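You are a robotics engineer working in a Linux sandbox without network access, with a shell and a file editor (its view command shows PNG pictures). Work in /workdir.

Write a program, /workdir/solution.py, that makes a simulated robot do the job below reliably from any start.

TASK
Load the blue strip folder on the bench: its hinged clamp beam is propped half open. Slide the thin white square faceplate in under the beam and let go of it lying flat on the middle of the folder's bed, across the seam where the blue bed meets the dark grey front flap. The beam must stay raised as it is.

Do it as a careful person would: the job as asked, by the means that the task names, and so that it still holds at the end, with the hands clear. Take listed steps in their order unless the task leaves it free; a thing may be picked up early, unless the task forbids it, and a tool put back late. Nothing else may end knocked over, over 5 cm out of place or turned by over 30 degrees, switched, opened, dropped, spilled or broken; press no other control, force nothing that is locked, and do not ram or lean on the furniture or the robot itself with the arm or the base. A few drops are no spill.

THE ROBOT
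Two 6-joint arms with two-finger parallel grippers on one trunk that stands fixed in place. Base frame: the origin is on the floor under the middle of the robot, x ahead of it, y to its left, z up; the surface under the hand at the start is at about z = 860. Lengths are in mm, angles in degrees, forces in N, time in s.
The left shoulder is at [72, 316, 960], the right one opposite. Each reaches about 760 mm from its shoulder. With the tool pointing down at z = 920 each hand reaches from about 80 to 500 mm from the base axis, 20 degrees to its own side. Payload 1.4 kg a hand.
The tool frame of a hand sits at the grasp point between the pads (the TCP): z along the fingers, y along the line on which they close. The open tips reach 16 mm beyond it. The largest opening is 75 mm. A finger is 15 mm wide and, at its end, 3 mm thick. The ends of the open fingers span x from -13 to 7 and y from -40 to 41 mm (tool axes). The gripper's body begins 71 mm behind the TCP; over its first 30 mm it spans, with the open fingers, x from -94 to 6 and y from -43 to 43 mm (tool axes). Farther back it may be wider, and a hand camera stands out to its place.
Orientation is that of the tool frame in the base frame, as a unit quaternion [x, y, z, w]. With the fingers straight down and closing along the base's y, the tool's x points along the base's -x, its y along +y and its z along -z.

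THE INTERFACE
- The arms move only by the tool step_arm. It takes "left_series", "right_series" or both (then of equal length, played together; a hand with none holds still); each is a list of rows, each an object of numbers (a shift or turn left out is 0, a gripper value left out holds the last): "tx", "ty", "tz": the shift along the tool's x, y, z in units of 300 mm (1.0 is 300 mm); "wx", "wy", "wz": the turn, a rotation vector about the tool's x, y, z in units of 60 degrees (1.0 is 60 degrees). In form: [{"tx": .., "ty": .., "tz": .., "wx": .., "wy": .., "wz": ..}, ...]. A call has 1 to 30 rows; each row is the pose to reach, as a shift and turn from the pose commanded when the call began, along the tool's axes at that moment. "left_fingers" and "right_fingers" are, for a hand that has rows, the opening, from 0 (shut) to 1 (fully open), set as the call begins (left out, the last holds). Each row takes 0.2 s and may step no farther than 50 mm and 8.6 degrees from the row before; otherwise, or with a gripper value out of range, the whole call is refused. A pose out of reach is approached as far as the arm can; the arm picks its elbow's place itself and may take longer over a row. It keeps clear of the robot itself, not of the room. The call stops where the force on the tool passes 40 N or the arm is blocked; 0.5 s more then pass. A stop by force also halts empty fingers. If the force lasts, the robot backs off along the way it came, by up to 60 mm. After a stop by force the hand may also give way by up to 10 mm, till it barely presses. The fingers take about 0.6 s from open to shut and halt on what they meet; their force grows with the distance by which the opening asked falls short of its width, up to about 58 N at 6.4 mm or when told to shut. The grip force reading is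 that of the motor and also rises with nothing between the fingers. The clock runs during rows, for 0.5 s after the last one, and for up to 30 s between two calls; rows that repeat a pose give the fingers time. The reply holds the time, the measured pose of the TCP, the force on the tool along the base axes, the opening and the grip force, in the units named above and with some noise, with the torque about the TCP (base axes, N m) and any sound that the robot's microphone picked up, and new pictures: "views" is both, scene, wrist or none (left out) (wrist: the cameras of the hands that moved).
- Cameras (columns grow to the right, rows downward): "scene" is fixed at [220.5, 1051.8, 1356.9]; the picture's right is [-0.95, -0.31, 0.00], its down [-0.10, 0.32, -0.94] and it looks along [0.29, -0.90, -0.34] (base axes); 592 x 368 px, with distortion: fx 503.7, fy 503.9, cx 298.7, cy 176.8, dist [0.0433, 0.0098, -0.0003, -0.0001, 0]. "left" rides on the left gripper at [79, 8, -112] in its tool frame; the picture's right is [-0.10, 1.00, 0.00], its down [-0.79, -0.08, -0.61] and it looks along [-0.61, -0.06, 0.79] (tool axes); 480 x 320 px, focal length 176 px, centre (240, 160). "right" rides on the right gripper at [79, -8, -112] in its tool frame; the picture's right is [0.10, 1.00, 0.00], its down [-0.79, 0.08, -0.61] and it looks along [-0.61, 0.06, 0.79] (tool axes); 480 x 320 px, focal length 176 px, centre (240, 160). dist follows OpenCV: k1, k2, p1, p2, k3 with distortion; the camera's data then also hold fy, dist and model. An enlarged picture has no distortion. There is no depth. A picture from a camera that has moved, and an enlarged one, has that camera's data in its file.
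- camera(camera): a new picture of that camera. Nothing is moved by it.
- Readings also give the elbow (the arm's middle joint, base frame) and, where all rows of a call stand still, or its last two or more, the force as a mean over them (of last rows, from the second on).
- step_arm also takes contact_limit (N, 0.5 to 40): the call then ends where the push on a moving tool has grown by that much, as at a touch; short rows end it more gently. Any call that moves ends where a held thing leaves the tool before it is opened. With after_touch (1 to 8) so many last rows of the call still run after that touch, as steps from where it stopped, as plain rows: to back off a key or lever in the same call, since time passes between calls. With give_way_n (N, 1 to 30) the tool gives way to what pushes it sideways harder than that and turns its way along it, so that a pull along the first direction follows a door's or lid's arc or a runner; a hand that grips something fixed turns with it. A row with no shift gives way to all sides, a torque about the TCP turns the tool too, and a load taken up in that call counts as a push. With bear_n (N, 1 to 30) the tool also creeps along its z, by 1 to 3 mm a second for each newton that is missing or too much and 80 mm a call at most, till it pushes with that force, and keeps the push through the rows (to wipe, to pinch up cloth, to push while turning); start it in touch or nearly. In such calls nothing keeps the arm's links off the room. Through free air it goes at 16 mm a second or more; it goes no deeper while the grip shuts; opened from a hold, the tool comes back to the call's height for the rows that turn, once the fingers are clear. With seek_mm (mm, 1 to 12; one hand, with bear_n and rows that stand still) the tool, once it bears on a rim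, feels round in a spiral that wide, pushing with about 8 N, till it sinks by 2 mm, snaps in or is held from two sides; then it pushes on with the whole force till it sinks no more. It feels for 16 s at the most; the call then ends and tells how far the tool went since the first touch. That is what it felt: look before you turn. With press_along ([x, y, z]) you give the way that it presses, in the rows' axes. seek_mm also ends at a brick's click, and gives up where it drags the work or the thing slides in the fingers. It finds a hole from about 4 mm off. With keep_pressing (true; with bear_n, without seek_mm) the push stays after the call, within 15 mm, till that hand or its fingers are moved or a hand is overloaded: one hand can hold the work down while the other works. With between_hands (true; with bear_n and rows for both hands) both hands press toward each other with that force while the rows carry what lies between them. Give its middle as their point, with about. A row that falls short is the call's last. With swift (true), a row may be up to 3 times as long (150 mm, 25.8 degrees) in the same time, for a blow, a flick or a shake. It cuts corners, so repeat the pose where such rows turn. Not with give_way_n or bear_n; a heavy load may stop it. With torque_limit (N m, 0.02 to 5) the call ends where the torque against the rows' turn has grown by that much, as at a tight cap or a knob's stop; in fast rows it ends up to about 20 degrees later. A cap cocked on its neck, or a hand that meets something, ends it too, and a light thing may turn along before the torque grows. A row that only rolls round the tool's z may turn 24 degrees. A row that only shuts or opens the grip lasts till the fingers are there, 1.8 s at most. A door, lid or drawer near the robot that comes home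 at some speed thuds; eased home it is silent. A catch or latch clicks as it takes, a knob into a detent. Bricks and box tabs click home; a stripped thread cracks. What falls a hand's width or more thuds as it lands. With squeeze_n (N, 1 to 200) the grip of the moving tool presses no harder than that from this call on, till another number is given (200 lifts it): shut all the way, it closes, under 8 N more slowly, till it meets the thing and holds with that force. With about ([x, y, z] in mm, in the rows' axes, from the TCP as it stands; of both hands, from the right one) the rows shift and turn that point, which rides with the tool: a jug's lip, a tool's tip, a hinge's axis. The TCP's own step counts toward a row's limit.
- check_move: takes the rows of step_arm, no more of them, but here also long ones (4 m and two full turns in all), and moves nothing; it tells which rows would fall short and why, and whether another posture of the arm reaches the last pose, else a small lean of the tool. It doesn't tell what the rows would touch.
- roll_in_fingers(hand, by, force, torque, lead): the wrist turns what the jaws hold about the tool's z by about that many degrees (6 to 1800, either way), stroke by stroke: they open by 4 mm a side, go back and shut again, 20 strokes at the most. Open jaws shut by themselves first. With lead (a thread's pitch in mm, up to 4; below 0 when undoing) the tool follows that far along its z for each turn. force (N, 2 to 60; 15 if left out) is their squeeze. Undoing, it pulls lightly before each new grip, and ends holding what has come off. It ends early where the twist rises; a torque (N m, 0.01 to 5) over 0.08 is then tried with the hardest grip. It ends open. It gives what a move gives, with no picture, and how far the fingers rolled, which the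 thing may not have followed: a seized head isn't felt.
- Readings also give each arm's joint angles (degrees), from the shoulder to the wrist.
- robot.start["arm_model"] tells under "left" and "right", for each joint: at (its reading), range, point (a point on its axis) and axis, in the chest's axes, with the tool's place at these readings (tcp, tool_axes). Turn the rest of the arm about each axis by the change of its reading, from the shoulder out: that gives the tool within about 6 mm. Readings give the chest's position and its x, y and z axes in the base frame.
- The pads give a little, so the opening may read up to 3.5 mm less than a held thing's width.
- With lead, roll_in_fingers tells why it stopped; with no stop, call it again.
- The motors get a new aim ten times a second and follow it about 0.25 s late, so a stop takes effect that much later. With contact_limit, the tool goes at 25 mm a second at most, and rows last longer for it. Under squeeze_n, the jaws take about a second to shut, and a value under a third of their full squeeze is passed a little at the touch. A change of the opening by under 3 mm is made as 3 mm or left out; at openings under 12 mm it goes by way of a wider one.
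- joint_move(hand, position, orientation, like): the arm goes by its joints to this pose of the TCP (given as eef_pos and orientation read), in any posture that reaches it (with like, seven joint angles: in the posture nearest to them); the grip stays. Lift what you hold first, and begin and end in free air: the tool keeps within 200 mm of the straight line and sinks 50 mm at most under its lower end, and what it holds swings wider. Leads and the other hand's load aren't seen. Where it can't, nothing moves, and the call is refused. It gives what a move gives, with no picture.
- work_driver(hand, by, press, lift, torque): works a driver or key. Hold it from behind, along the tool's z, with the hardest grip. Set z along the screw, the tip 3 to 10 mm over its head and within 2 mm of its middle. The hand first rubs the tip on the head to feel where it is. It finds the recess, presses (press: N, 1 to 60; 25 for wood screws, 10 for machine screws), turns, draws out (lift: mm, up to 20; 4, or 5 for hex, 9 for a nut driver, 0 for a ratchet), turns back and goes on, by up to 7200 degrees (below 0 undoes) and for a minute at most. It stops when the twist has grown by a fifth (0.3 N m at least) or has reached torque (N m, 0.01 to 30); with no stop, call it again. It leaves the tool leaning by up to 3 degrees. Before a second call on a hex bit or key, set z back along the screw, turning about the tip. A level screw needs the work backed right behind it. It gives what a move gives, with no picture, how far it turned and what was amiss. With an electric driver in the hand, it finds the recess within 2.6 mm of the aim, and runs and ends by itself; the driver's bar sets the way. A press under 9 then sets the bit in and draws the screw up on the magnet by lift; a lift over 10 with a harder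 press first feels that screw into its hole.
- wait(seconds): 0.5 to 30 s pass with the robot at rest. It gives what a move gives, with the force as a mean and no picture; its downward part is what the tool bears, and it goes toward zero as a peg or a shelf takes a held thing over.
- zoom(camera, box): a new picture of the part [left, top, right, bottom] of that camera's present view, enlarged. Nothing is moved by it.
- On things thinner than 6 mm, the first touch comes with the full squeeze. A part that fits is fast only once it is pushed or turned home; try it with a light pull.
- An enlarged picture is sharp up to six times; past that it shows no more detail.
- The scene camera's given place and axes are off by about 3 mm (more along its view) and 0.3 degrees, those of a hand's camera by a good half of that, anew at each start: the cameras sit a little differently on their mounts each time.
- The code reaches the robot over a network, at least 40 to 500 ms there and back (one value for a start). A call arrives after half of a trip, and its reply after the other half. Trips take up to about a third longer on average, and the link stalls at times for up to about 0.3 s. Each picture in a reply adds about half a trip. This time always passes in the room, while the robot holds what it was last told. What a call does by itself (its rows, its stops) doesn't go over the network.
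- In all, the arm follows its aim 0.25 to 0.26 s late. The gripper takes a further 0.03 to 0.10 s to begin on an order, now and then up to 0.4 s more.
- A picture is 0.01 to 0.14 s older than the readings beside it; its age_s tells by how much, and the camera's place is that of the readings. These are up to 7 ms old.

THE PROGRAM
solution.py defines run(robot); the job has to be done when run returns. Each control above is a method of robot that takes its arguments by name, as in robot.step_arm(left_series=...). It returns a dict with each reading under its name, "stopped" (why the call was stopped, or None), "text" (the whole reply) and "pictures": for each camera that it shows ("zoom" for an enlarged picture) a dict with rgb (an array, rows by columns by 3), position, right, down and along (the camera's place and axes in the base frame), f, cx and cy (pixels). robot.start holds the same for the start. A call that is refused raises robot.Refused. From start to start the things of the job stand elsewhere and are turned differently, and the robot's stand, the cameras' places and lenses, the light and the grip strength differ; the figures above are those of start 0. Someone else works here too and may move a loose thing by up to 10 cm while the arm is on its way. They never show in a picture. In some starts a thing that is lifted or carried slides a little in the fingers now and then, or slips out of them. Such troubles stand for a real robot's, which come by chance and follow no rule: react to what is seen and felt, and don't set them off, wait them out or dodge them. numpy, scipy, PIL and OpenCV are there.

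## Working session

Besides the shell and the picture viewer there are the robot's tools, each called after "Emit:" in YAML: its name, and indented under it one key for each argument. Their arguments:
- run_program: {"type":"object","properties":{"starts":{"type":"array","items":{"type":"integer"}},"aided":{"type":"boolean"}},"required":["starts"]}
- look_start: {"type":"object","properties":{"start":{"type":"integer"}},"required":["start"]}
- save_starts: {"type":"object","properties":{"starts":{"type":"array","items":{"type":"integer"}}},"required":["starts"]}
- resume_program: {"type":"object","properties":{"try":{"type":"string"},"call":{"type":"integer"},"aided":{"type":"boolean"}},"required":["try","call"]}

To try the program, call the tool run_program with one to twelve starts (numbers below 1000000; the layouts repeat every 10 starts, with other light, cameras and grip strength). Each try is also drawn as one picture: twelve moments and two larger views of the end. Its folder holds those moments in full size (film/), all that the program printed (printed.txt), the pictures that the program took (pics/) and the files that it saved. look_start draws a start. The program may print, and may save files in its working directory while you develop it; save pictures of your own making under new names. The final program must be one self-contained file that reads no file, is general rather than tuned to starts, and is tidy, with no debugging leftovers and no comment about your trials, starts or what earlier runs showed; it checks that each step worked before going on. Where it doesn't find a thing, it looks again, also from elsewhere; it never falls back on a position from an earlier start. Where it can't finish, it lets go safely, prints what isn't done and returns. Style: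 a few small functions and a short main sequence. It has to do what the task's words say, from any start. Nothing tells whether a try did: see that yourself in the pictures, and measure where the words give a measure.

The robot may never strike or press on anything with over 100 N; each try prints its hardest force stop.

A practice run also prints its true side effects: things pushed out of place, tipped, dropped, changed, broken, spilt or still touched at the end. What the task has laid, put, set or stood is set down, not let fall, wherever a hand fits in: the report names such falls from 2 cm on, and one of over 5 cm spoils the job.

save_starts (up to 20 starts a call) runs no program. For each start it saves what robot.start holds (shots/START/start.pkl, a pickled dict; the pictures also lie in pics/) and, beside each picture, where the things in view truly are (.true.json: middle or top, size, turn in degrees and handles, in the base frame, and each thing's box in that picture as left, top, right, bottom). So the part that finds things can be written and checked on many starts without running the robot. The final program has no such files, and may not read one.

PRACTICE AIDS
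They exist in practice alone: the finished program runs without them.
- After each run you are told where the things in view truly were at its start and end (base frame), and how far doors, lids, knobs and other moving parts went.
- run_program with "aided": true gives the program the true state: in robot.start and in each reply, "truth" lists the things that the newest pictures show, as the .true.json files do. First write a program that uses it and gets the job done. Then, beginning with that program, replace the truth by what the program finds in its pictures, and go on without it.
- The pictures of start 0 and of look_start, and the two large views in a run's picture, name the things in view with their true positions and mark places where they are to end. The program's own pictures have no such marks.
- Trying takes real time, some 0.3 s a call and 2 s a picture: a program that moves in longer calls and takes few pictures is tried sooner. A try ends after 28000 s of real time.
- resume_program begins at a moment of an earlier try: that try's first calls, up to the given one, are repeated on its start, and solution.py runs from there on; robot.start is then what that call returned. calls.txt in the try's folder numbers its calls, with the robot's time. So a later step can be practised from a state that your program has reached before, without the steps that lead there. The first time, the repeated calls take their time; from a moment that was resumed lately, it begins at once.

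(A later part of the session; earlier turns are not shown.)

Emit:
run_program:
  starts: [0,2]
  aided: true

```text
start 0: the program ran to its end; ended at 58 s after 54 calls; force stops 0; side effects: none; picture: runs/003_start0/film.png
truly, at the start (base frame, mm): blank faceplate middle [570.0, 370.0, 899.0], turned 90.0 degrees; folder bed top [620.0, 80.0, 980.0], turned 90.0 degrees; aluminium spacer middle [360.0, -280.0, 866.0], turned -90.0 degrees; aluminium spacer middle [420.0, -280.0, 866.0], turned -90.0 degrees; aluminium spacer middle [480.0, -280.0, 866.0], turned -90.0 degrees; steel strap middle [430.0, 440.0, 860.0], turned -90.0 degrees; steel strap free end middle [369.0, 380.0, 860.0], turned to 0.0 degrees (shut 0.0, open 110.0); steel strap middle [430.0, 380.0, 860.0], turned -90.0 degrees; steel strap free end middle [369.0, 320.0, 860.0], turned to 0.0 degrees (shut 0.0, open 110.0); profile connector middle [370.0, 880.0, 871.0], turned -90.0 degrees; pillar drill chuck guard middle [467.0, -519.0, 1059.0], turned to 0.0 degrees (shut 0.0, open 110.0); steel strap middle [430.0, 320.0, 860.0], turned -90.0 degrees; pillar drill chuck middle [520.0, -520.0, 1051.0], turned to 0.0 degrees (shut 0.0, open 360.0); pillar drill quill middle [520.0, -520.0, 1119.0], slid to -0.0 (shut 0.0, open 65.0); rough packer middle [570.0, 370.0, 877.0], turned 180.0 degrees; safety goggles middle [380.0, -720.0, 897.0], turned -100.0 degrees
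truly, at the end (base frame, mm): blank faceplate middle [570.0, 370.0, 899.0], turned 90.0 degrees; folder bed top [620.0, 80.0, 980.0], turned 90.0 degrees; aluminium spacer middle [360.0, -280.0, 866.0], turned -90.0 degrees; aluminium spacer middle [420.0, -280.0, 866.0], turned -90.0 degrees; aluminium spacer middle [480.0, -280.0, 866.0], turned -90.0 degrees; steel strap middle [430.0, 320.0, 860.0], turned -90.0 degrees; strip folder apron middle [552.0, 80.0, 973.0], turned to -0.0 degrees (shut 0.0, open 100.0); steel strap free end middle [369.0, 320.0, 860.0], turned to 0.0 degrees (shut 0.0, open 110.0); steel strap middle [430.0, 380.0, 860.0], turned -90.0 degrees; steel strap free end middle [369.0, 380.0, 860.0], turned to 0.0 degrees (shut 0.0, open 110.0); rough packer middle [570.0, 370.0, 877.0], turned 180.0 degrees; steel strap middle [430.0, 440.0, 860.0], turned -90.0 degrees; pillar drill chuck guard middle [467.0, -519.0, 1059.0], turned to 0.0 degrees (shut 0.0, open 110.0); steel strap free end middle [369.0, 440.0, 860.0], turned to 0.0 degrees (shut 0.0, open 110.0); pillar drill chuck middle [520.0, -520.0, 1051.0], turned to 0.0 degrees (shut 0.0, open 360.0); strip folder clamp beam middle [719.0, 80.0, 1045.0], turned to 46.6 degrees (shut 0.0, open 105.0)
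truly, parts that move: steel strap free end turns from 0 (shut) to 110 (open) degrees: 0 at the start, 0 to 0 on the way, 0 at the end; steel strap free end turns from 0 (shut) to 110 (open) degrees: 0 at the start, 0 to 0 on the way, 0 at the end; pillar drill chuck guard turns from 0 (shut) to 110 (open) degrees: 0 at the start, 0 to 0 on the way, 0 at the end; pillar drill chuck turns from 0 (shut) to 360 (open) degrees: 0 at the start, 0 to 0 on the way, 0 at the end; pillar drill quill slides from 0 (shut) to 65 (open) mm: -0 at the start, -0 to -0 on the way, -0 at the end; strip folder apron turns from 0 (shut) to 100 (open) degrees: -0 at the start, -0 to -0 on the way, -0 at the end; strip folder clamp beam turns from 0 (shut) to 105 (open) degrees: 46.6 at the start, 46.6 to 46.6 on the way, 46.6 at the end; strip folder clamp lock turns from 0 (shut) to 90 (open) degrees: 90 at the start, 90 to 90 on the way, 90 at the end
 0.3 -1.4] q [ -0.7 -20.4   0.  112.4  38.2  89.9  89.4] None
go t 37.8 p [460.5 370.3 985.3] cmd-p [-0.5  0.7 37.3] rot [-0.5  0.5 -0.2] w 40.0 gf 0.1 f [-1.  -0.6  1.6] q [-24.5  -5.5   0.  142.  -20.2  68.2  79.8] None
  fix t 38.6 p [460.  369.3 978. ] cmd-p [-0.5  1.4 38.3] rot [-0.5  0.5 -0.2] w 40.0 gf 0.0 f [-3.9 -1.8  1.2] q [-24.4  -4.6   0.  142.4 -20.6  68.   79.2] None
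  fix t 39.4 p [459.6 370.8 977.5] cmd-p [-0.1  0.6 39.8] rot [-0.6  0.4 -0.2] w 40.0 gf 0.0 f [-1.5 -2.3  0.9] q [-24.7  -4.5   0.  142.4 -20.6  67.8  79. ] None
go t 40.9 p [494.6 372.1 919.4] cmd-p [ 0.3 -1.5 39.4] rot [-0.7  0.5 -0.2] w 40.0 gf 0.1 f [0.  1.  2.7] q [-23.   20.4   0.  146.3 -60.5  67.6  83.6] None
  fix t 41.7 p [494.8 369.9 919.3] cmd-p [ 0.5 -1.4 39.1] rot [-0.8  0.7  0.3] w 40.0 gf 0.1 f [-0.6  0.3  1.2] q [-22.7  20.4   0.  146.3 -60.5  67.8  83.7] None
  fix t 42.5 p [495.2 369.8 918.6] cmd-p [ 0.3 -1.2 39.5] rot [-0.5  0.4  0.3] w 40.0 gf 0.1 f [-1.   0.5  1.5] q [-22.6  20.4   0.  146.3 -60.3  68.2  84. ] None
go t 45.0 p [ 450.4  367.3 1091.2] cmd-p [-0.1  1.5 47.3] rot [ 0.2 -0.2 -0.1] w 40.0 gf 0.0 f [ 2.7  0.4 -0.4] q [-24.7 -16.    0.  123.5  10.4  68.   79.5] None
go t 47.6 p [ 418.1   81.4 1113.6] cmd-p [ 1.8  0.1 43.7] rot [0.  0.3 0.3] w 40.0 gf 0.1 f [-3.5  3.7 -4.8] q [ 39.1 -12.2   0.  111.2  27.  123.  111.5] None
  fix t 48.4 p [ 420.2   79.8 1110.3] cmd-p [ 1.6  0.3 43.4] rot [-0.3  0.1  0.4] w 40.0 gf 0.0 f [-1.1  2.4 -1.4] q [ 39.1 -11.2   0.  110.5  27.6 123.1 111.9] None
  fix t 49.2 p [ 420.3   79.7 1110.9] cmd-p [ 1.3  0.6 42.5] rot [-0.3  0.   0.3] w 40.0 gf 0.0 f [-0.8  1.2  0.4] q [ 39.1 -11.2   0.  110.5  27.6 123.1 112.3] None
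go t 50.9 p [ 507.7   80.7 1051.3] cmd-p [ 3.6 -0.1 41.2] rot [-0.1 -0.2 -0.2] w 40.0 gf 0.0 f [-3.5  0.9 -0.7] q [ 30.7   3.7   0.  115.3  -0.2 117.8 104.7] None
  fix t 51.6 p [ 510.3   79.8 1050.6] cmd-p [ 3.3  0.1 40.6] rot [ 0.1  0.1 -0.4] w 40.0 gf 0.0 f [-2.9  0.5  1.7] q [ 30.5   4.2   0.  115.3  -1.3 117.5 104.1] None
  fix t 52.4 p [ 510.2   79.9 1050.1] cmd-p [ 3.1  0.2 40.5] rot [ 0.   0.2 -0.2] w 40.0 gf 0.1 f [-2.4  0.3  0.4] q [ 30.5   4.2   0.  115.3  -1.4 117.4 103.7] None
go t 54.2 p [ 423.7   79.1 1101.2] cmd-p [-0.6  1.1 49.3] rot [-0.5 -0.7  0.2] w 40.0 gf 0.1 f [ 0.   1.9 -3.1] q [ 38.6 -10.4   0.  111.4  26.4 122.3 111.6] None
go t 57.8 p [ 418.4  259.6 1136.4] cmd-p [ 1.   1.5 42.9] rot [-0.3  0.2 -0.1] w 40.0 gf 0.0 f [-0.2 -1.   0.7] q [ 8.5 -9.8  0.  89.2 50.6 96.1  5.9] None

start 2: the program ran to its end; ended at 55 s after 54 calls; force stops 0; side effects: none; picture: runs/003_start2/film.png
truly, at the start (base frame, mm): blank faceplate middle [620.0, 320.0, 899.0], turned 90.0 degrees; folder bed top [670.0, 30.0, 980.0], turned 90.0 degrees; steel strap free end middle [419.0, 330.0, 860.0], turned to 0.0 degrees (shut 0.0, open 110.0); steel strap free end middle [419.0, 270.0, 860.0], turned to 0.0 degrees (shut 0.0, open 110.0); steel strap middle [480.0, 330.0, 860.0], turned -90.0 degrees; steel strap middle [480.0, 270.0, 860.0], turned -90.0 degrees; steel strap free end middle [419.0, 390.0, 860.0], turned to 0.0 degrees (shut 0.0, open 110.0); aluminium spacer middle [410.0, -330.0, 866.0], turned -90.0 degrees; steel strap middle [480.0, 390.0, 860.0], turned -90.0 degrees; aluminium spacer middle [470.0, -330.0, 866.0], turned -90.0 degrees; rough packer middle [620.0, 320.0, 877.0], turned 180.0 degrees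; strip folder apron middle [602.0, 30.0, 973.0], turned to -0.0 degrees (shut 0.0, open 100.0); pillar drill chuck guard middle [517.0, -569.0, 1059.0], turned to 0.0 degrees (shut 0.0, open 110.0); pillar drill chuck middle [570.0, -570.0, 1051.0], turned to 0.0 degrees (shut 0.0, open 360.0); pillar drill quill middle [570.0, -570.0, 1119.0], slid to -0.0 (shut 0.0, open 65.0)
truly, at the end (base frame, mm): blank faceplate middle [620.0, 320.0, 899.0], turned 90.0 degrees; folder bed top [670.0, 30.0, 980.0], turned 90.0 degrees; aluminium spacer middle [410.0, -330.0, 866.0], turned -90.0 degrees; aluminium spacer middle [470.0, -330.0, 866.0], turned -90.0 degrees; aluminium spacer middle [530.0, -330.0, 866.0], turned -90.0 degrees; steel strap free end middle [419.0, 270.0, 860.0], turned to 0.0 degrees (shut 0.0, open 110.0); steel strap middle [480.0, 270.0, 860.0], turned -90.0 degrees; steel strap free end middle [419.0, 330.0, 860.0], turned to 0.0 degrees (shut 0.0, open 110.0); steel strap middle [480.0, 330.0, 860.0], turned -90.0 degrees; steel strap free end middle [419.0, 390.0, 860.0], turned to 0.0 degrees (shut 0.0, open 110.0); steel strap middle [480.0, 390.0, 860.0], turned -90.0 degrees; rough packer middle [620.0, 320.0, 877.0], turned 180.0 degrees; strip folder apron middle [602.0, 30.0, 973.0], turned to -0.0 degrees (shut 0.0, open 100.0); pillar drill chuck guard middle [517.0, -569.0, 1059.0], turned to 0.0 degrees (shut 0.0, open 110.0); pillar drill chuck middle [570.0, -570.0, 1051.0], turned to 0.0 degrees (shut 0.0, open 360.0); strip folder clamp beam middle [769.0, 30.0, 1045.0], turned to 46.6 degrees (shut 0.0, open 105.0)
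truly, parts that move: steel strap free end turns from 0 (shut) to 110 (open) degrees: 0 at the start, 0 to 0 on the way, 0 at the end; steel strap free end turns from 0 (shut) to 110 (open) degrees: 0 at the start, 0 to 0 on the way, 0 at the end; steel strap free end turns from 0 (shut) to 110 (open) degrees: 0 at the start, 0 to 0 on the way, 0 at the end; strip folder apron turns from 0 (shut) to 100 (open) degrees: -0 at the start, -0 to -0 on the way, -0 at the end; pillar drill chuck guard turns from 0 (shut) to 110 (open) degrees: 0 at the start, 0 to 0 on the way, 0 at the end; pillar drill chuck turns from 0 (shut) to 360 (open) degrees: 0 at the start, 0 to 0 on the way, 0 at the end; pillar drill quill slides from 0 (shut) to 65 (open) mm: -0 at the start, -0 to -0 on the way, -0 at the end; air punch right button slides from 0 (shut) to 5 (open) mm: -0 at the start, -0 to -0 on the way, -0 at the end
  3.4] q [ -1.  -21.5   0.  114.2  36.9  89.3  89.3] None
go t 35.2 p [511.5 318.1 986.4] cmd-p [-1.1  1.8 37.6] rot [ 0.   0.5 -0.2] w 39.9 gf 0.0 f [ 1.5 -0.5  2.3] q [-11.6   1.7   0.  135.3 -22.2  79.6  85.7] None
  fix t 36.0 p [509.9 319.1 975.9] cmd-p [-1.   2.7 40.7] rot [-0.1  0.7 -0.1] w 39.9 gf 0.0 f [-1.6 -1.2 -1.3] q [-11.9   2.8   0.  136.3 -23.7  79.1  84.8] None
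  fix t 36.7 p [509.4 319.6 974.9] cmd-p [-0.4  3.1 44.8] rot [-0.1  0.5 -0.1] w 39.9 gf 0.0 f [-1.  -0.5 -0.2] q [-12.1   2.8   0.  136.3 -23.4  79.1  84.8] None
go t 38.2 p [545.4 324.  924.7] cmd-p [-0.8 -0.9 39.1] rot [-0.4  0.3 -0.4] w 39.9 gf 0.0 f [-1.6 -0.4  3.8] q [-11.7  23.6   0.  137.9 -56.   79.   86.6] None
  fix t 39.0 p [546.3 319.8 919.3] cmd-p [-2.1 -0.7 38.8] rot [-0.6  0.4 -0.2] w 39.9 gf 0.1 f [0.3 0.9 1.5] q [-11.2  25.3   0.  138.1 -58.2  79.   86.9] None
  fix t 39.7 p [545.4 320.  918.4] cmd-p [-2.5 -0.7 39.4] rot [-0.5  0.4  0. ] w 39.9 gf 0.0 f [1.3 0.7 5.2] q [-11.2  25.3   0.  138.2 -58.3  79.   87.1] None
go t 42.1 p [ 498.   317.3 1088.3] cmd-p [-0.5  2.  50.1] rot [ 0.4 -0.6 -0.1] w 39.9 gf 0.0 f [-1.6 -1.  -3. ] q [-12.1  -9.1   0.  119.1   6.6  79.   85.5] None
go t 44.7 p [ 467.6   34.  1115.7] cmd-p [ 1.9 -2.  44.4] rot [0.1 0.5 0.4] w 39.9 gf 0.1 f [-3.1  4.3 -2.2] q [ 40.1   2.5   0.   97.7  25.5 124.1 111.5] None
  fix t 45.5 p [ 470.    29.9 1109.1] cmd-p [ 1.9 -1.9 45.3] rot [-0.1  0.3  0.1] w 39.9 gf 0.0 f [-1.3  4.3 -1.5] q [ 40.5   4.3   0.   96.1  27.4 124.4 113.4] None
  fix t 46.2 p [ 470.3   30.3 1109.5] cmd-p [ 1.6 -2.2 45.8] rot [-0.1 -0.1 -0.2] w 39.9 gf 0.2 f [-3.6  2.3 -3.2] q [ 40.4   4.2   0.   96.   27.3 124.4 113.4] None
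go t 47.8 p [ 558.1   29.9 1048.8] cmd-p [ 3.5 -2.1 47. ] rot [-0.4 -0.6 -0.4] w 39.9 gf 0.0 f [-5.2  2.6 -0.8] q [ 33.1  18.7   0.   97.    4.1 119.8 105.6] None
  fix t 48.5 p [ 561.5   28.2 1055.6] cmd-p [ 2.  -0.3 41.4] rot [ 0.1  0.3 -0.4] w 39.9 gf 0.1 f [-1.6  1.3 -0.3] q [ 33.   18.7   0.   97.    2.2 119.5 105.1] None
  fix t 49.3 p [ 561.1   29.2 1053.2] cmd-p [ 0.9  0.5 38.2] rot [ 0.2  0.7 -0.3] w 39.9 gf 0.0 f [-3.2  0.6 -0.3] q [ 32.9  18.8   0.   97.    2.8 119.5 105.1] None
go t 51.0 p [ 474.6   29.7 1101. ] cmd-p [-3.7  0.8 47.2] rot [-0.1  0.2  0.3] w 39.9 gf 0.1 f [ 2.7 -1.2  0.1] q [ 39.6   4.8   0.   97.3  25.3 123.  112.1] None
go t 54.6 p [ 418.9  258.4 1128.4] cmd-p [-2.6  2.4 48.8] rot [-0.  -0.3 -0.3] w 39.9 gf 0.0 f [-1.   0.  -4.8] q [  9.2 -10.    0.   91.1  49.4  97.4   6.4] None
```

```bash
cd /workdir; head -30 runs/003_start0/printed.txt; python3 -c "
import pickle,cv2,numpy as np
for s in [0,2]:
    L=pickle.load(open(f'runs/003_start{s}/log.pkl','rb'))
    ims=[]
    for e in L:
        im=cv2.resize(e['pic']['rgb'],(480,320))[:,:,::-1].copy()
        cv2.putText(im,e['tag'],(5,20),0,.6,(0,255,255),2); ims.append(im)
    while len(ims)%4: ims.append(ims[0]*0)
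    cv2.imwrite(f'pics/e1_{s}.png',np.vstack([np.hstack(ims[i:i+4]) for i in range(0,len(ims),4)]))
"
```

```text
start t 0.0 p [232.2 609.3 883. ] cmd-p [0. 0. 0.] rot [0. 0. 0.] w 75.0 gf 0.2 f [ 0.5 -0.5  0.2] q [-54.8  26.2   0.   94.6  59.2  90.6 -54.7] None
up t 1.6 p [ 235.5  612.8 1010.6] cmd-p [-3.3 -3.5 42.4] rot [-1.3  0.8  0. ] w 0.0 gf 44.0 f [1.7 1.3 0.6] q [-54.7  24.3   0.   67.9  86.3  90.6 -54.6] None
go t 5.0 p [ 373.   256.7 1128.4] cmd-p [ 3.7 -0.2 44. ] rot [-0.2 -0.5  0.1] w 0.0 gf 44.3 f [-3.   2.3 -4.5] q [ 8.8 -3.7  0.  76.6 73.6 93.7  7.1] None
  fix t 5.8 p [ 379.5  259.3 1130.3] cmd-p [ 4.2  0.5 43.7] rot [ 0.1 -0.6  0.2] w 0.0 gf 44.3 f [-3.2  0.7 -4.3] q [ 8.6 -3.3  0.  76.3 72.4 94.5  7.1] None
go t 9.8 p [ 424.   260.9 1100.5] cmd-p [ 0.2 -0.4 43.2] rot [-0.2 -0.4 -0.4] w 40.0 gf 0.1 f [ 2.7 -1.4  2.2] q [ 19.3 -15.9   0.  109.7  38.1 104.6 -77. ] None
go t 11.7 p [460.4 368.6 985.6] cmd-p [-0.2  1.  36.6] rot [-0.1  0.3 -0.1] w 40.0 gf 0.0 f [ 0.3 -1.3  2.2] q [ -5.9 -11.2   0.  147.1 -21.5  84.2 -92.6] None
  fix t 12.5 p [459.7 370.2 977.5] cmd-p [ 0.1  0.8 38.1] rot [-0.2  0.3  0.2] w 40.0 gf 0.0 f [ 0.6 -1.   2.1] q [ -6.1 -10.1   0.  147.7 -22.3  84.3 -92.8] None
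  fix t 13.3 p [460.1 370.  978.6] cmd-p [ 0.   0.8 38.5] rot [-0.2  0.5  0. ] w 40.0 gf 0.0 f [-1.   0.3  1.4] q [ -5.8 -10.1   0.  147.7 -22.6  84.9 -92.5] None
go t 15.2 p [494.5 371.7 917.8] cmd-p [ 0.5 -0.9 39.7] rot [-0.5  0.1 -0.1] w 40.0 gf 0.1 f [-1.6  0.1  3.2] q [ -5.7  17.8   0.  151.7 -64.   84.7 -91.7] None
  fix t 16.0 p [494.8 369.6 917.5] cmd-p [ 0.7 -0.5 41.2] rot [-0.3 -0.2 -0.1] w 40.0 gf 0.1 f [-1.   0.1  1.7] q [ -5.4  17.7   0.  151.7 -64.   84.7 -91.3] None
  fix t 16.8 p [495.4 369.5 918.5] cmd-p [ 0.3  0.  41.7] rot [-0.2 -0.2 -0. ] w 40.0 gf 0.0 f [-1.1  0.6  1.5] q [ -5.4  17.9   0.  151.7 -64.5  84.7 -91.3] None
go t 19.2 p [ 450.3  369.2 1094.4] cmd-p [ 0.   0.8 46.3] rot [ 0.  -0.5  0. ] w 40.0 gf 0.0 f [ 0.2 -0.6 -2.4] q [ -6.1 -21.7   0.  127.2  10.   84.4 -92.4] None
go t 21.8 p [ 418.1   81.6 1113.7] cmd-p [ 1.9 -0.8 42.6] rot [-0.1  0.3  0.6] w 40.0 gf 0.0 f [-2.7  5.3 -3.7] q [ 50.9   2.1   0.   97.2  32.  132.3 -59.7] None
  fix t 22.6 p [ 420.8   80.4 1110. ] cmd-p [ 1.1 -1.2 42.6] rot [-0.2  0.1  0. ] w 40.0 gf 0.0 f [ 0.1 -0.2 -1. ] q [ 50.7   3.8   0.   95.4  33.8 132.5 -58. ] None
  fix t 23.4 p [ 420.7   79.1 1110.5] cmd-p [ 0.4 -0.3 42.1] rot [-0.5  0.  -0.2] w 40.0 gf 0.1 f [ 0.4 -0.6 -1.1] q [ 50.8   3.8   0.   95.4  33.5 132.4 -58.4] None
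go t 25.0 p [ 507.5   79.3 1052.9] cmd-p [ 2.9  0.4 39.2] rot [-0.1  0.1 -0.2] w 40.0 gf 0.1 f [-4.5  3.5 -0.3] q [ 41.7  14.8   0.  101.    6.1 126.8 -69.2] None
  fix t 25.8 p [ 509.9   78.8 1049.3] cmd-p [ 3.   1.6 39.9] rot [ 0.2  0.2 -0.2] w 40.0 gf 0.1 f [-2.   0.7 -0.9] q [ 41.5  15.5   0.  101.1   5.2 126.8 -69.3] None
  fix t 26.6 p [ 510.7   80.2 1049.5] cmd-p [ 2.3  1.4 40.4] rot [ 0.3  0.3 -0.2] w 40.0 gf 0.1 f [-1.5 -0.1  0.1] q [ 41.3  15.5   0.  101.1   5.2 126.8 -69.6] None
go t 28.3 p [ 423.3   79.7 1100.3] cmd-p [-1.   1.7 50.1] rot [-0.9 -0.7  0.2] w 40.0 gf 0.1 f [ 0.4  1.3 -3.6] q [ 50.2   4.1   0.   96.9  32.4 131.4 -59.4] None
go t 32.3 p [ 420.3  260.2 1133.1] cmd-p [-1.3  1.5 47. ] rot [-0.5 -0.4  0.4] w 40.0 gf 0.1 f [-3.3  1.4 -4.4] q [ 9.1 -9.3  0.  89.4 50.4 97.7  6.1] None
go t 35.9 p [ 418.7  260.5 1103.4] cmd-p [ 0.   1.  43.6] rot [-0.6 -0.2  0.4] w 40.0 gf 0.0 f [ 0.   0.3 -1.4] q [ -0.7 -20.4   0.  112.4  38.2  89.9  89.4] None
go t 37.8 p [460.5 370.3 985.3] cmd-p [-0.5  0.7 37.3] rot [-0.5  0.5 -0.2] w 40.0 gf 0.1 f [-1.  -0.6  1.6] q [-24.5  -5.5   0.  142.  -20.2  68.2  79.8] None
  fix t 38.6 p [460.  369.3 978. ] cmd-p [-0.5  1.4 38.3] rot [-0.5  0.5 -0.2] w 40.0 gf 0.0 f [-3.9 -1.8  1.2] q [-24.4  -4.6   0.  142.4 -20.6  68.   79.2] None
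  fix t 39.4 p [459.6 370.8 977.5] cmd-p [-0.1  0.6 39.8] rot [-0.6  0.4 -0.2] w 40.0 gf 0.0 f [-1.5 -2.3  0.9] q [-24.7  -4.5   0.  142.4 -20.6  67.8  79. ] None
go t 40.9 p [494.6 372.1 919.4] cmd-p [ 0.3 -1.5 39.4] rot [-0.7  0.5 -0.2] w 40.0 gf 0.1 f [0.  1.  2.7] q [-23.   20.4   0.  146.3 -60.5  67.6  83.6] None
  fix t 41.7 p [494.8 369.9 919.3] cmd-p [ 0.5 -1.4 39.1] rot [-0.8  0.7  0.3] w 40.0 gf 0.1 f [-0.6  0.3  1.2] q [-22.7  20.4   0.  146.3 -60.5  67.8  83.7] None
  fix t 42.5 p [495.2 369.8 918.6] cmd-p [ 0.3 -1.2 39.5] rot [-0.5  0.4  0.3] w 40.0 gf 0.1 f [-1.   0.5  1.5] q [-22.6  20.4   0.  146.3 -60.3  68.2  84. ] None
go t 45.0 p [ 450.4  367.3 1091.2] cmd-p [-0.1  1.5 47.3] rot [ 0.2 -0.2 -0.1] w 40.0 gf 0.0 f [ 2.7  0.4 -0.4] q [-24.7 -16.    0.  123.5  10.4  68.   79.5] None
go t 47.6 p [ 418.1   81.4 1113.6] cmd-p [ 1.8  0.1 43.7] rot [0.  0.3 0.3] w 40.0 gf 0.1 f [-3.5  3.7 -4.8] q [ 39.1 -12.2   0.  111.2  27.  123.  111.5] None
  fix t 48.4 p [ 420.2   79.8 1110.3] cmd-p [ 1.6  0.3 43.4] rot [-0.3  0.1  0.4] w 40.0 gf 0.0 f [-1.1  2.4 -1.4] q [ 39.1 -11.2   0.  110.5  27.6 123.1 111.9] None
```

View /workdir/pics/e1_0.png

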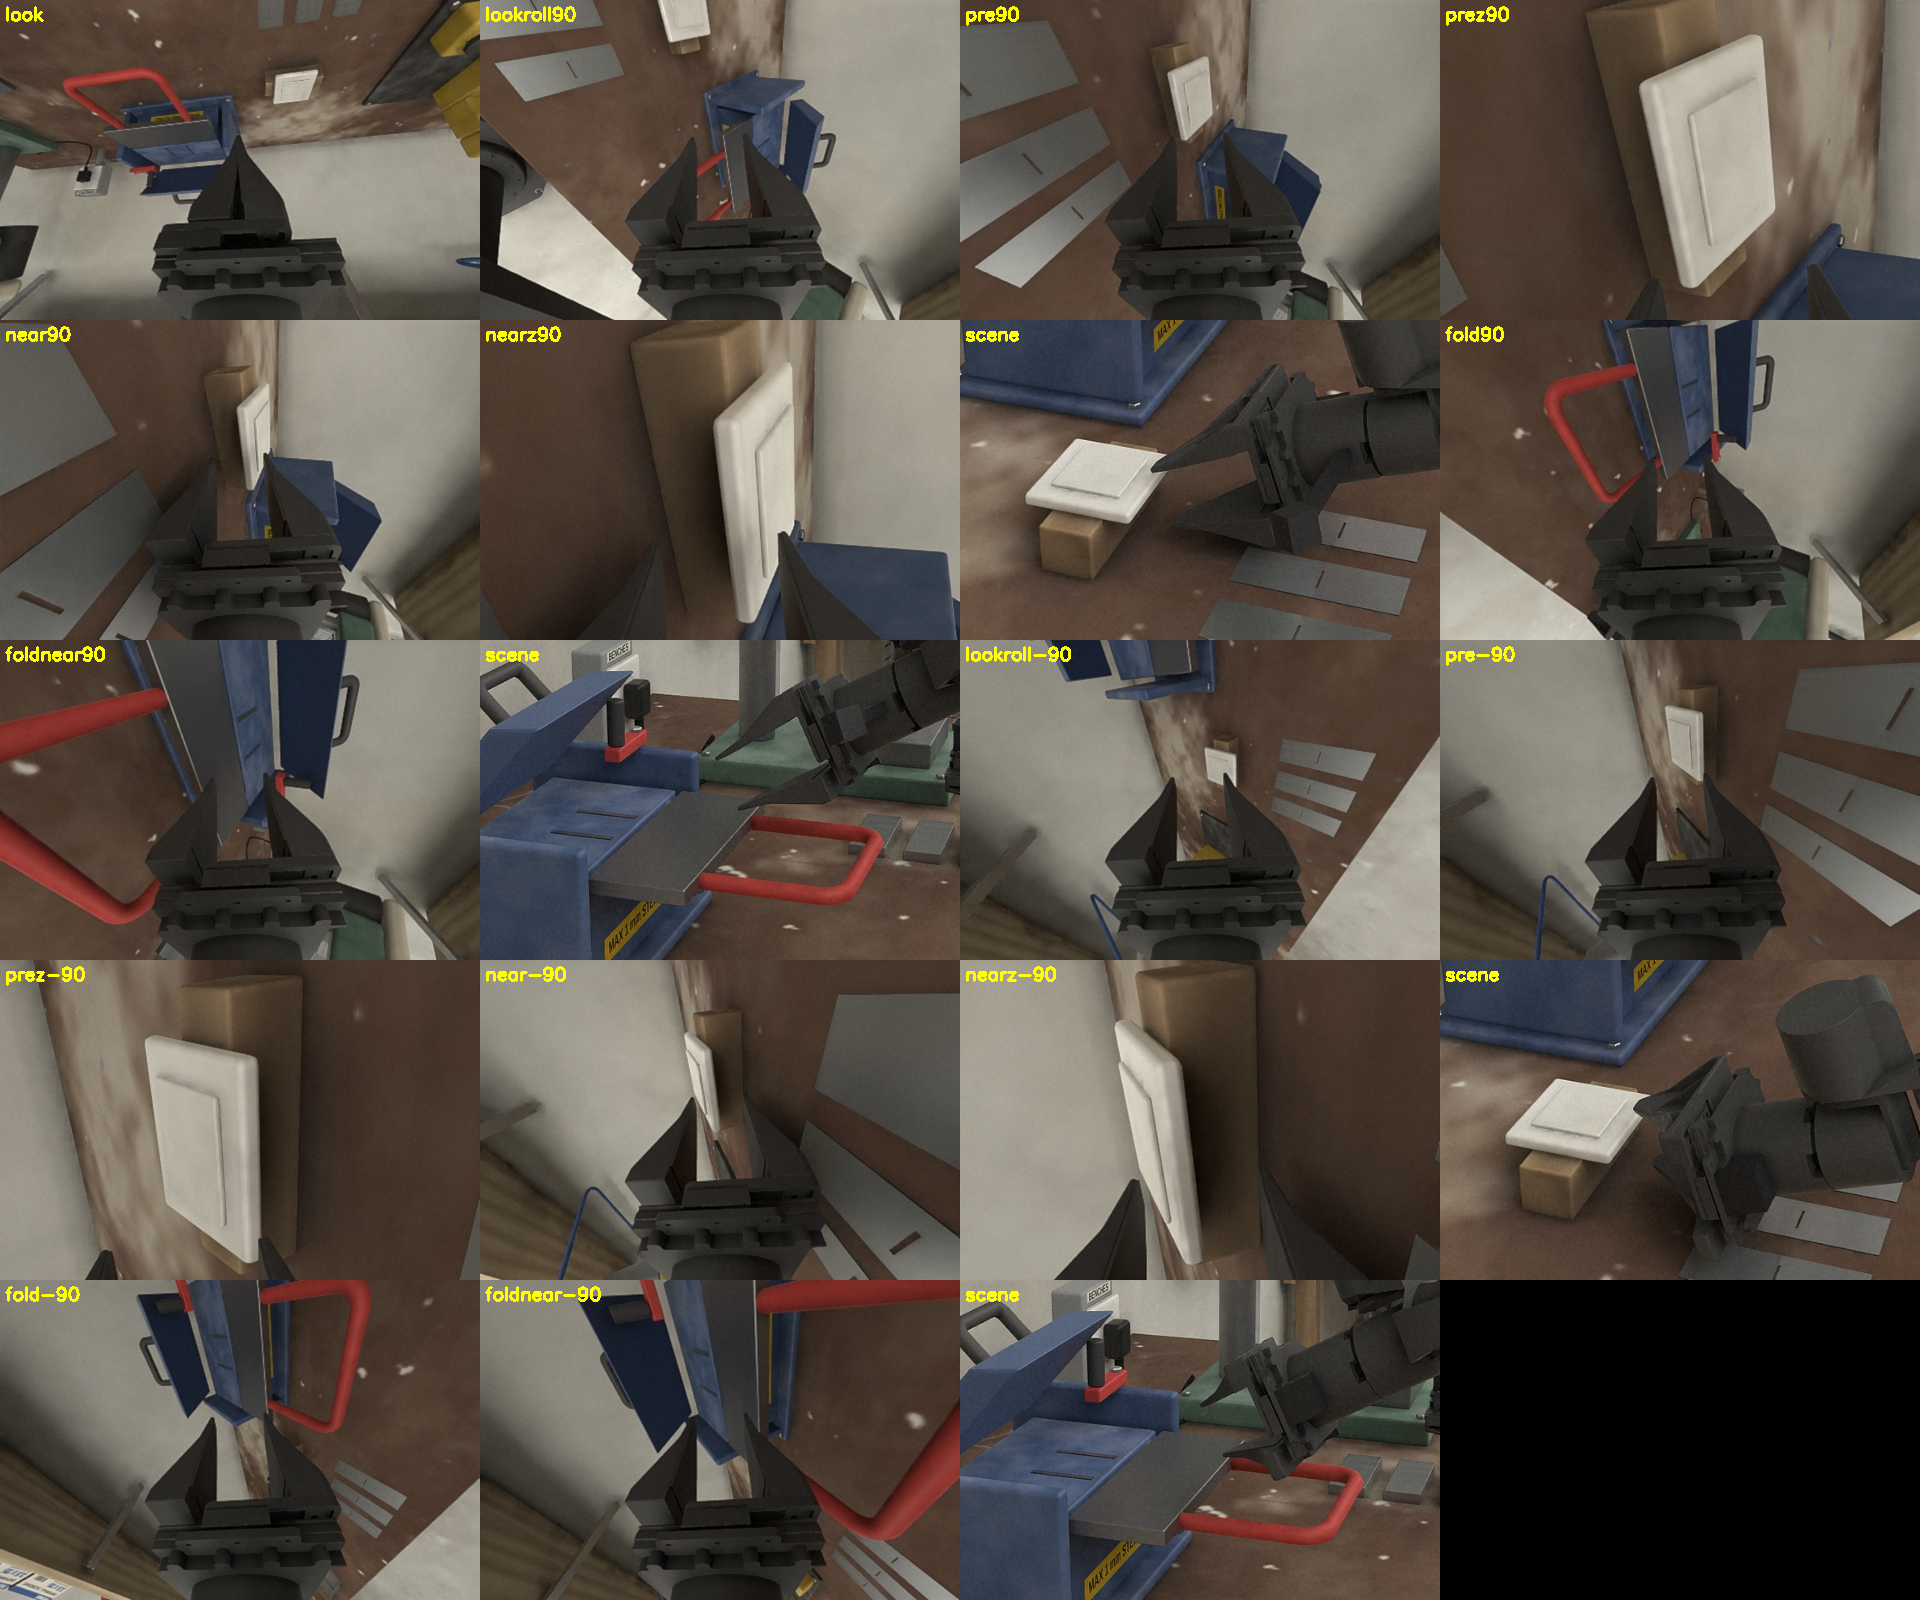

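```bash
cd /workdir; python3 -c "
import pickle,cv2,numpy as np
ims=[]
for s in [0,2]:
    L={e['tag']:e for e in pickle.load(open(f'runs/003_start{s}/log.pkl','rb'))}
    print([(k,v['pic']['rgb'].shape,v['pic']['f']) for k,v in L.items()])
    ims.append(np.hstack([cv2.resize(L[k]['pic']['rgb'],(960,640),interpolation=cv2.INTER_CUBIC) for k in ('prez90','fold90')]))
cv2.imwrite('pics/a.png',np.vstack(ims)[:,:,::-1])
"
```

```text
[('look', (320, 480, 3), 175.9), ('lookroll90', (320, 480, 3), 175.9), ('pre90', (320, 480, 3), 175.9), ('prez90', (320, 480, 3), 531.2), ('near90', (320, 480, 3), 175.9), ('nearz90', (320, 480, 3), 429.8), ('scene', (373, 592, 3), 1597.0), ('fold90', (320, 480, 3), 175.9), ('foldnear90', (320, 480, 3), 175.9), ('lookroll-90', (320, 480, 3), 175.9), ('pre-90', (320, 480, 3), 175.9), ('prez-90', (320, 480, 3), 526.2), ('near-90', (320, 480, 3), 175.9), ('nearz-90', (320, 480, 3), 433.1), ('fold-90', (320, 480, 3), 175.9), ('foldnear-90', (320, 480, 3), 175.9)]
[('look', (320, 480, 3), 175.9), ('lookroll90', (320, 480, 3), 175.9), ('pre90', (320, 480, 3), 175.9), ('prez90', (320, 480, 3), 534.5), ('near90', (320, 480, 3), 175.9), ('nearz90', (320, 480, 3), 435.3), ('scene', (373, 592, 3), 1346.3), ('fold90', (320, 480, 3), 175.9), ('foldnear90', (320, 480, 3), 175.9), ('lookroll-90', (320, 480, 3), 175.9), ('pre-90', (320, 480, 3), 175.9), ('prez-90', (320, 480, 3), 524.6), ('near-90', (320, 480, 3), 175.9), ('nearz-90', (320, 480, 3), 433.1), ('fold-90', (320, 480, 3), 175.9), ('foldnear-90', (320, 480, 3), 175.9)]
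```

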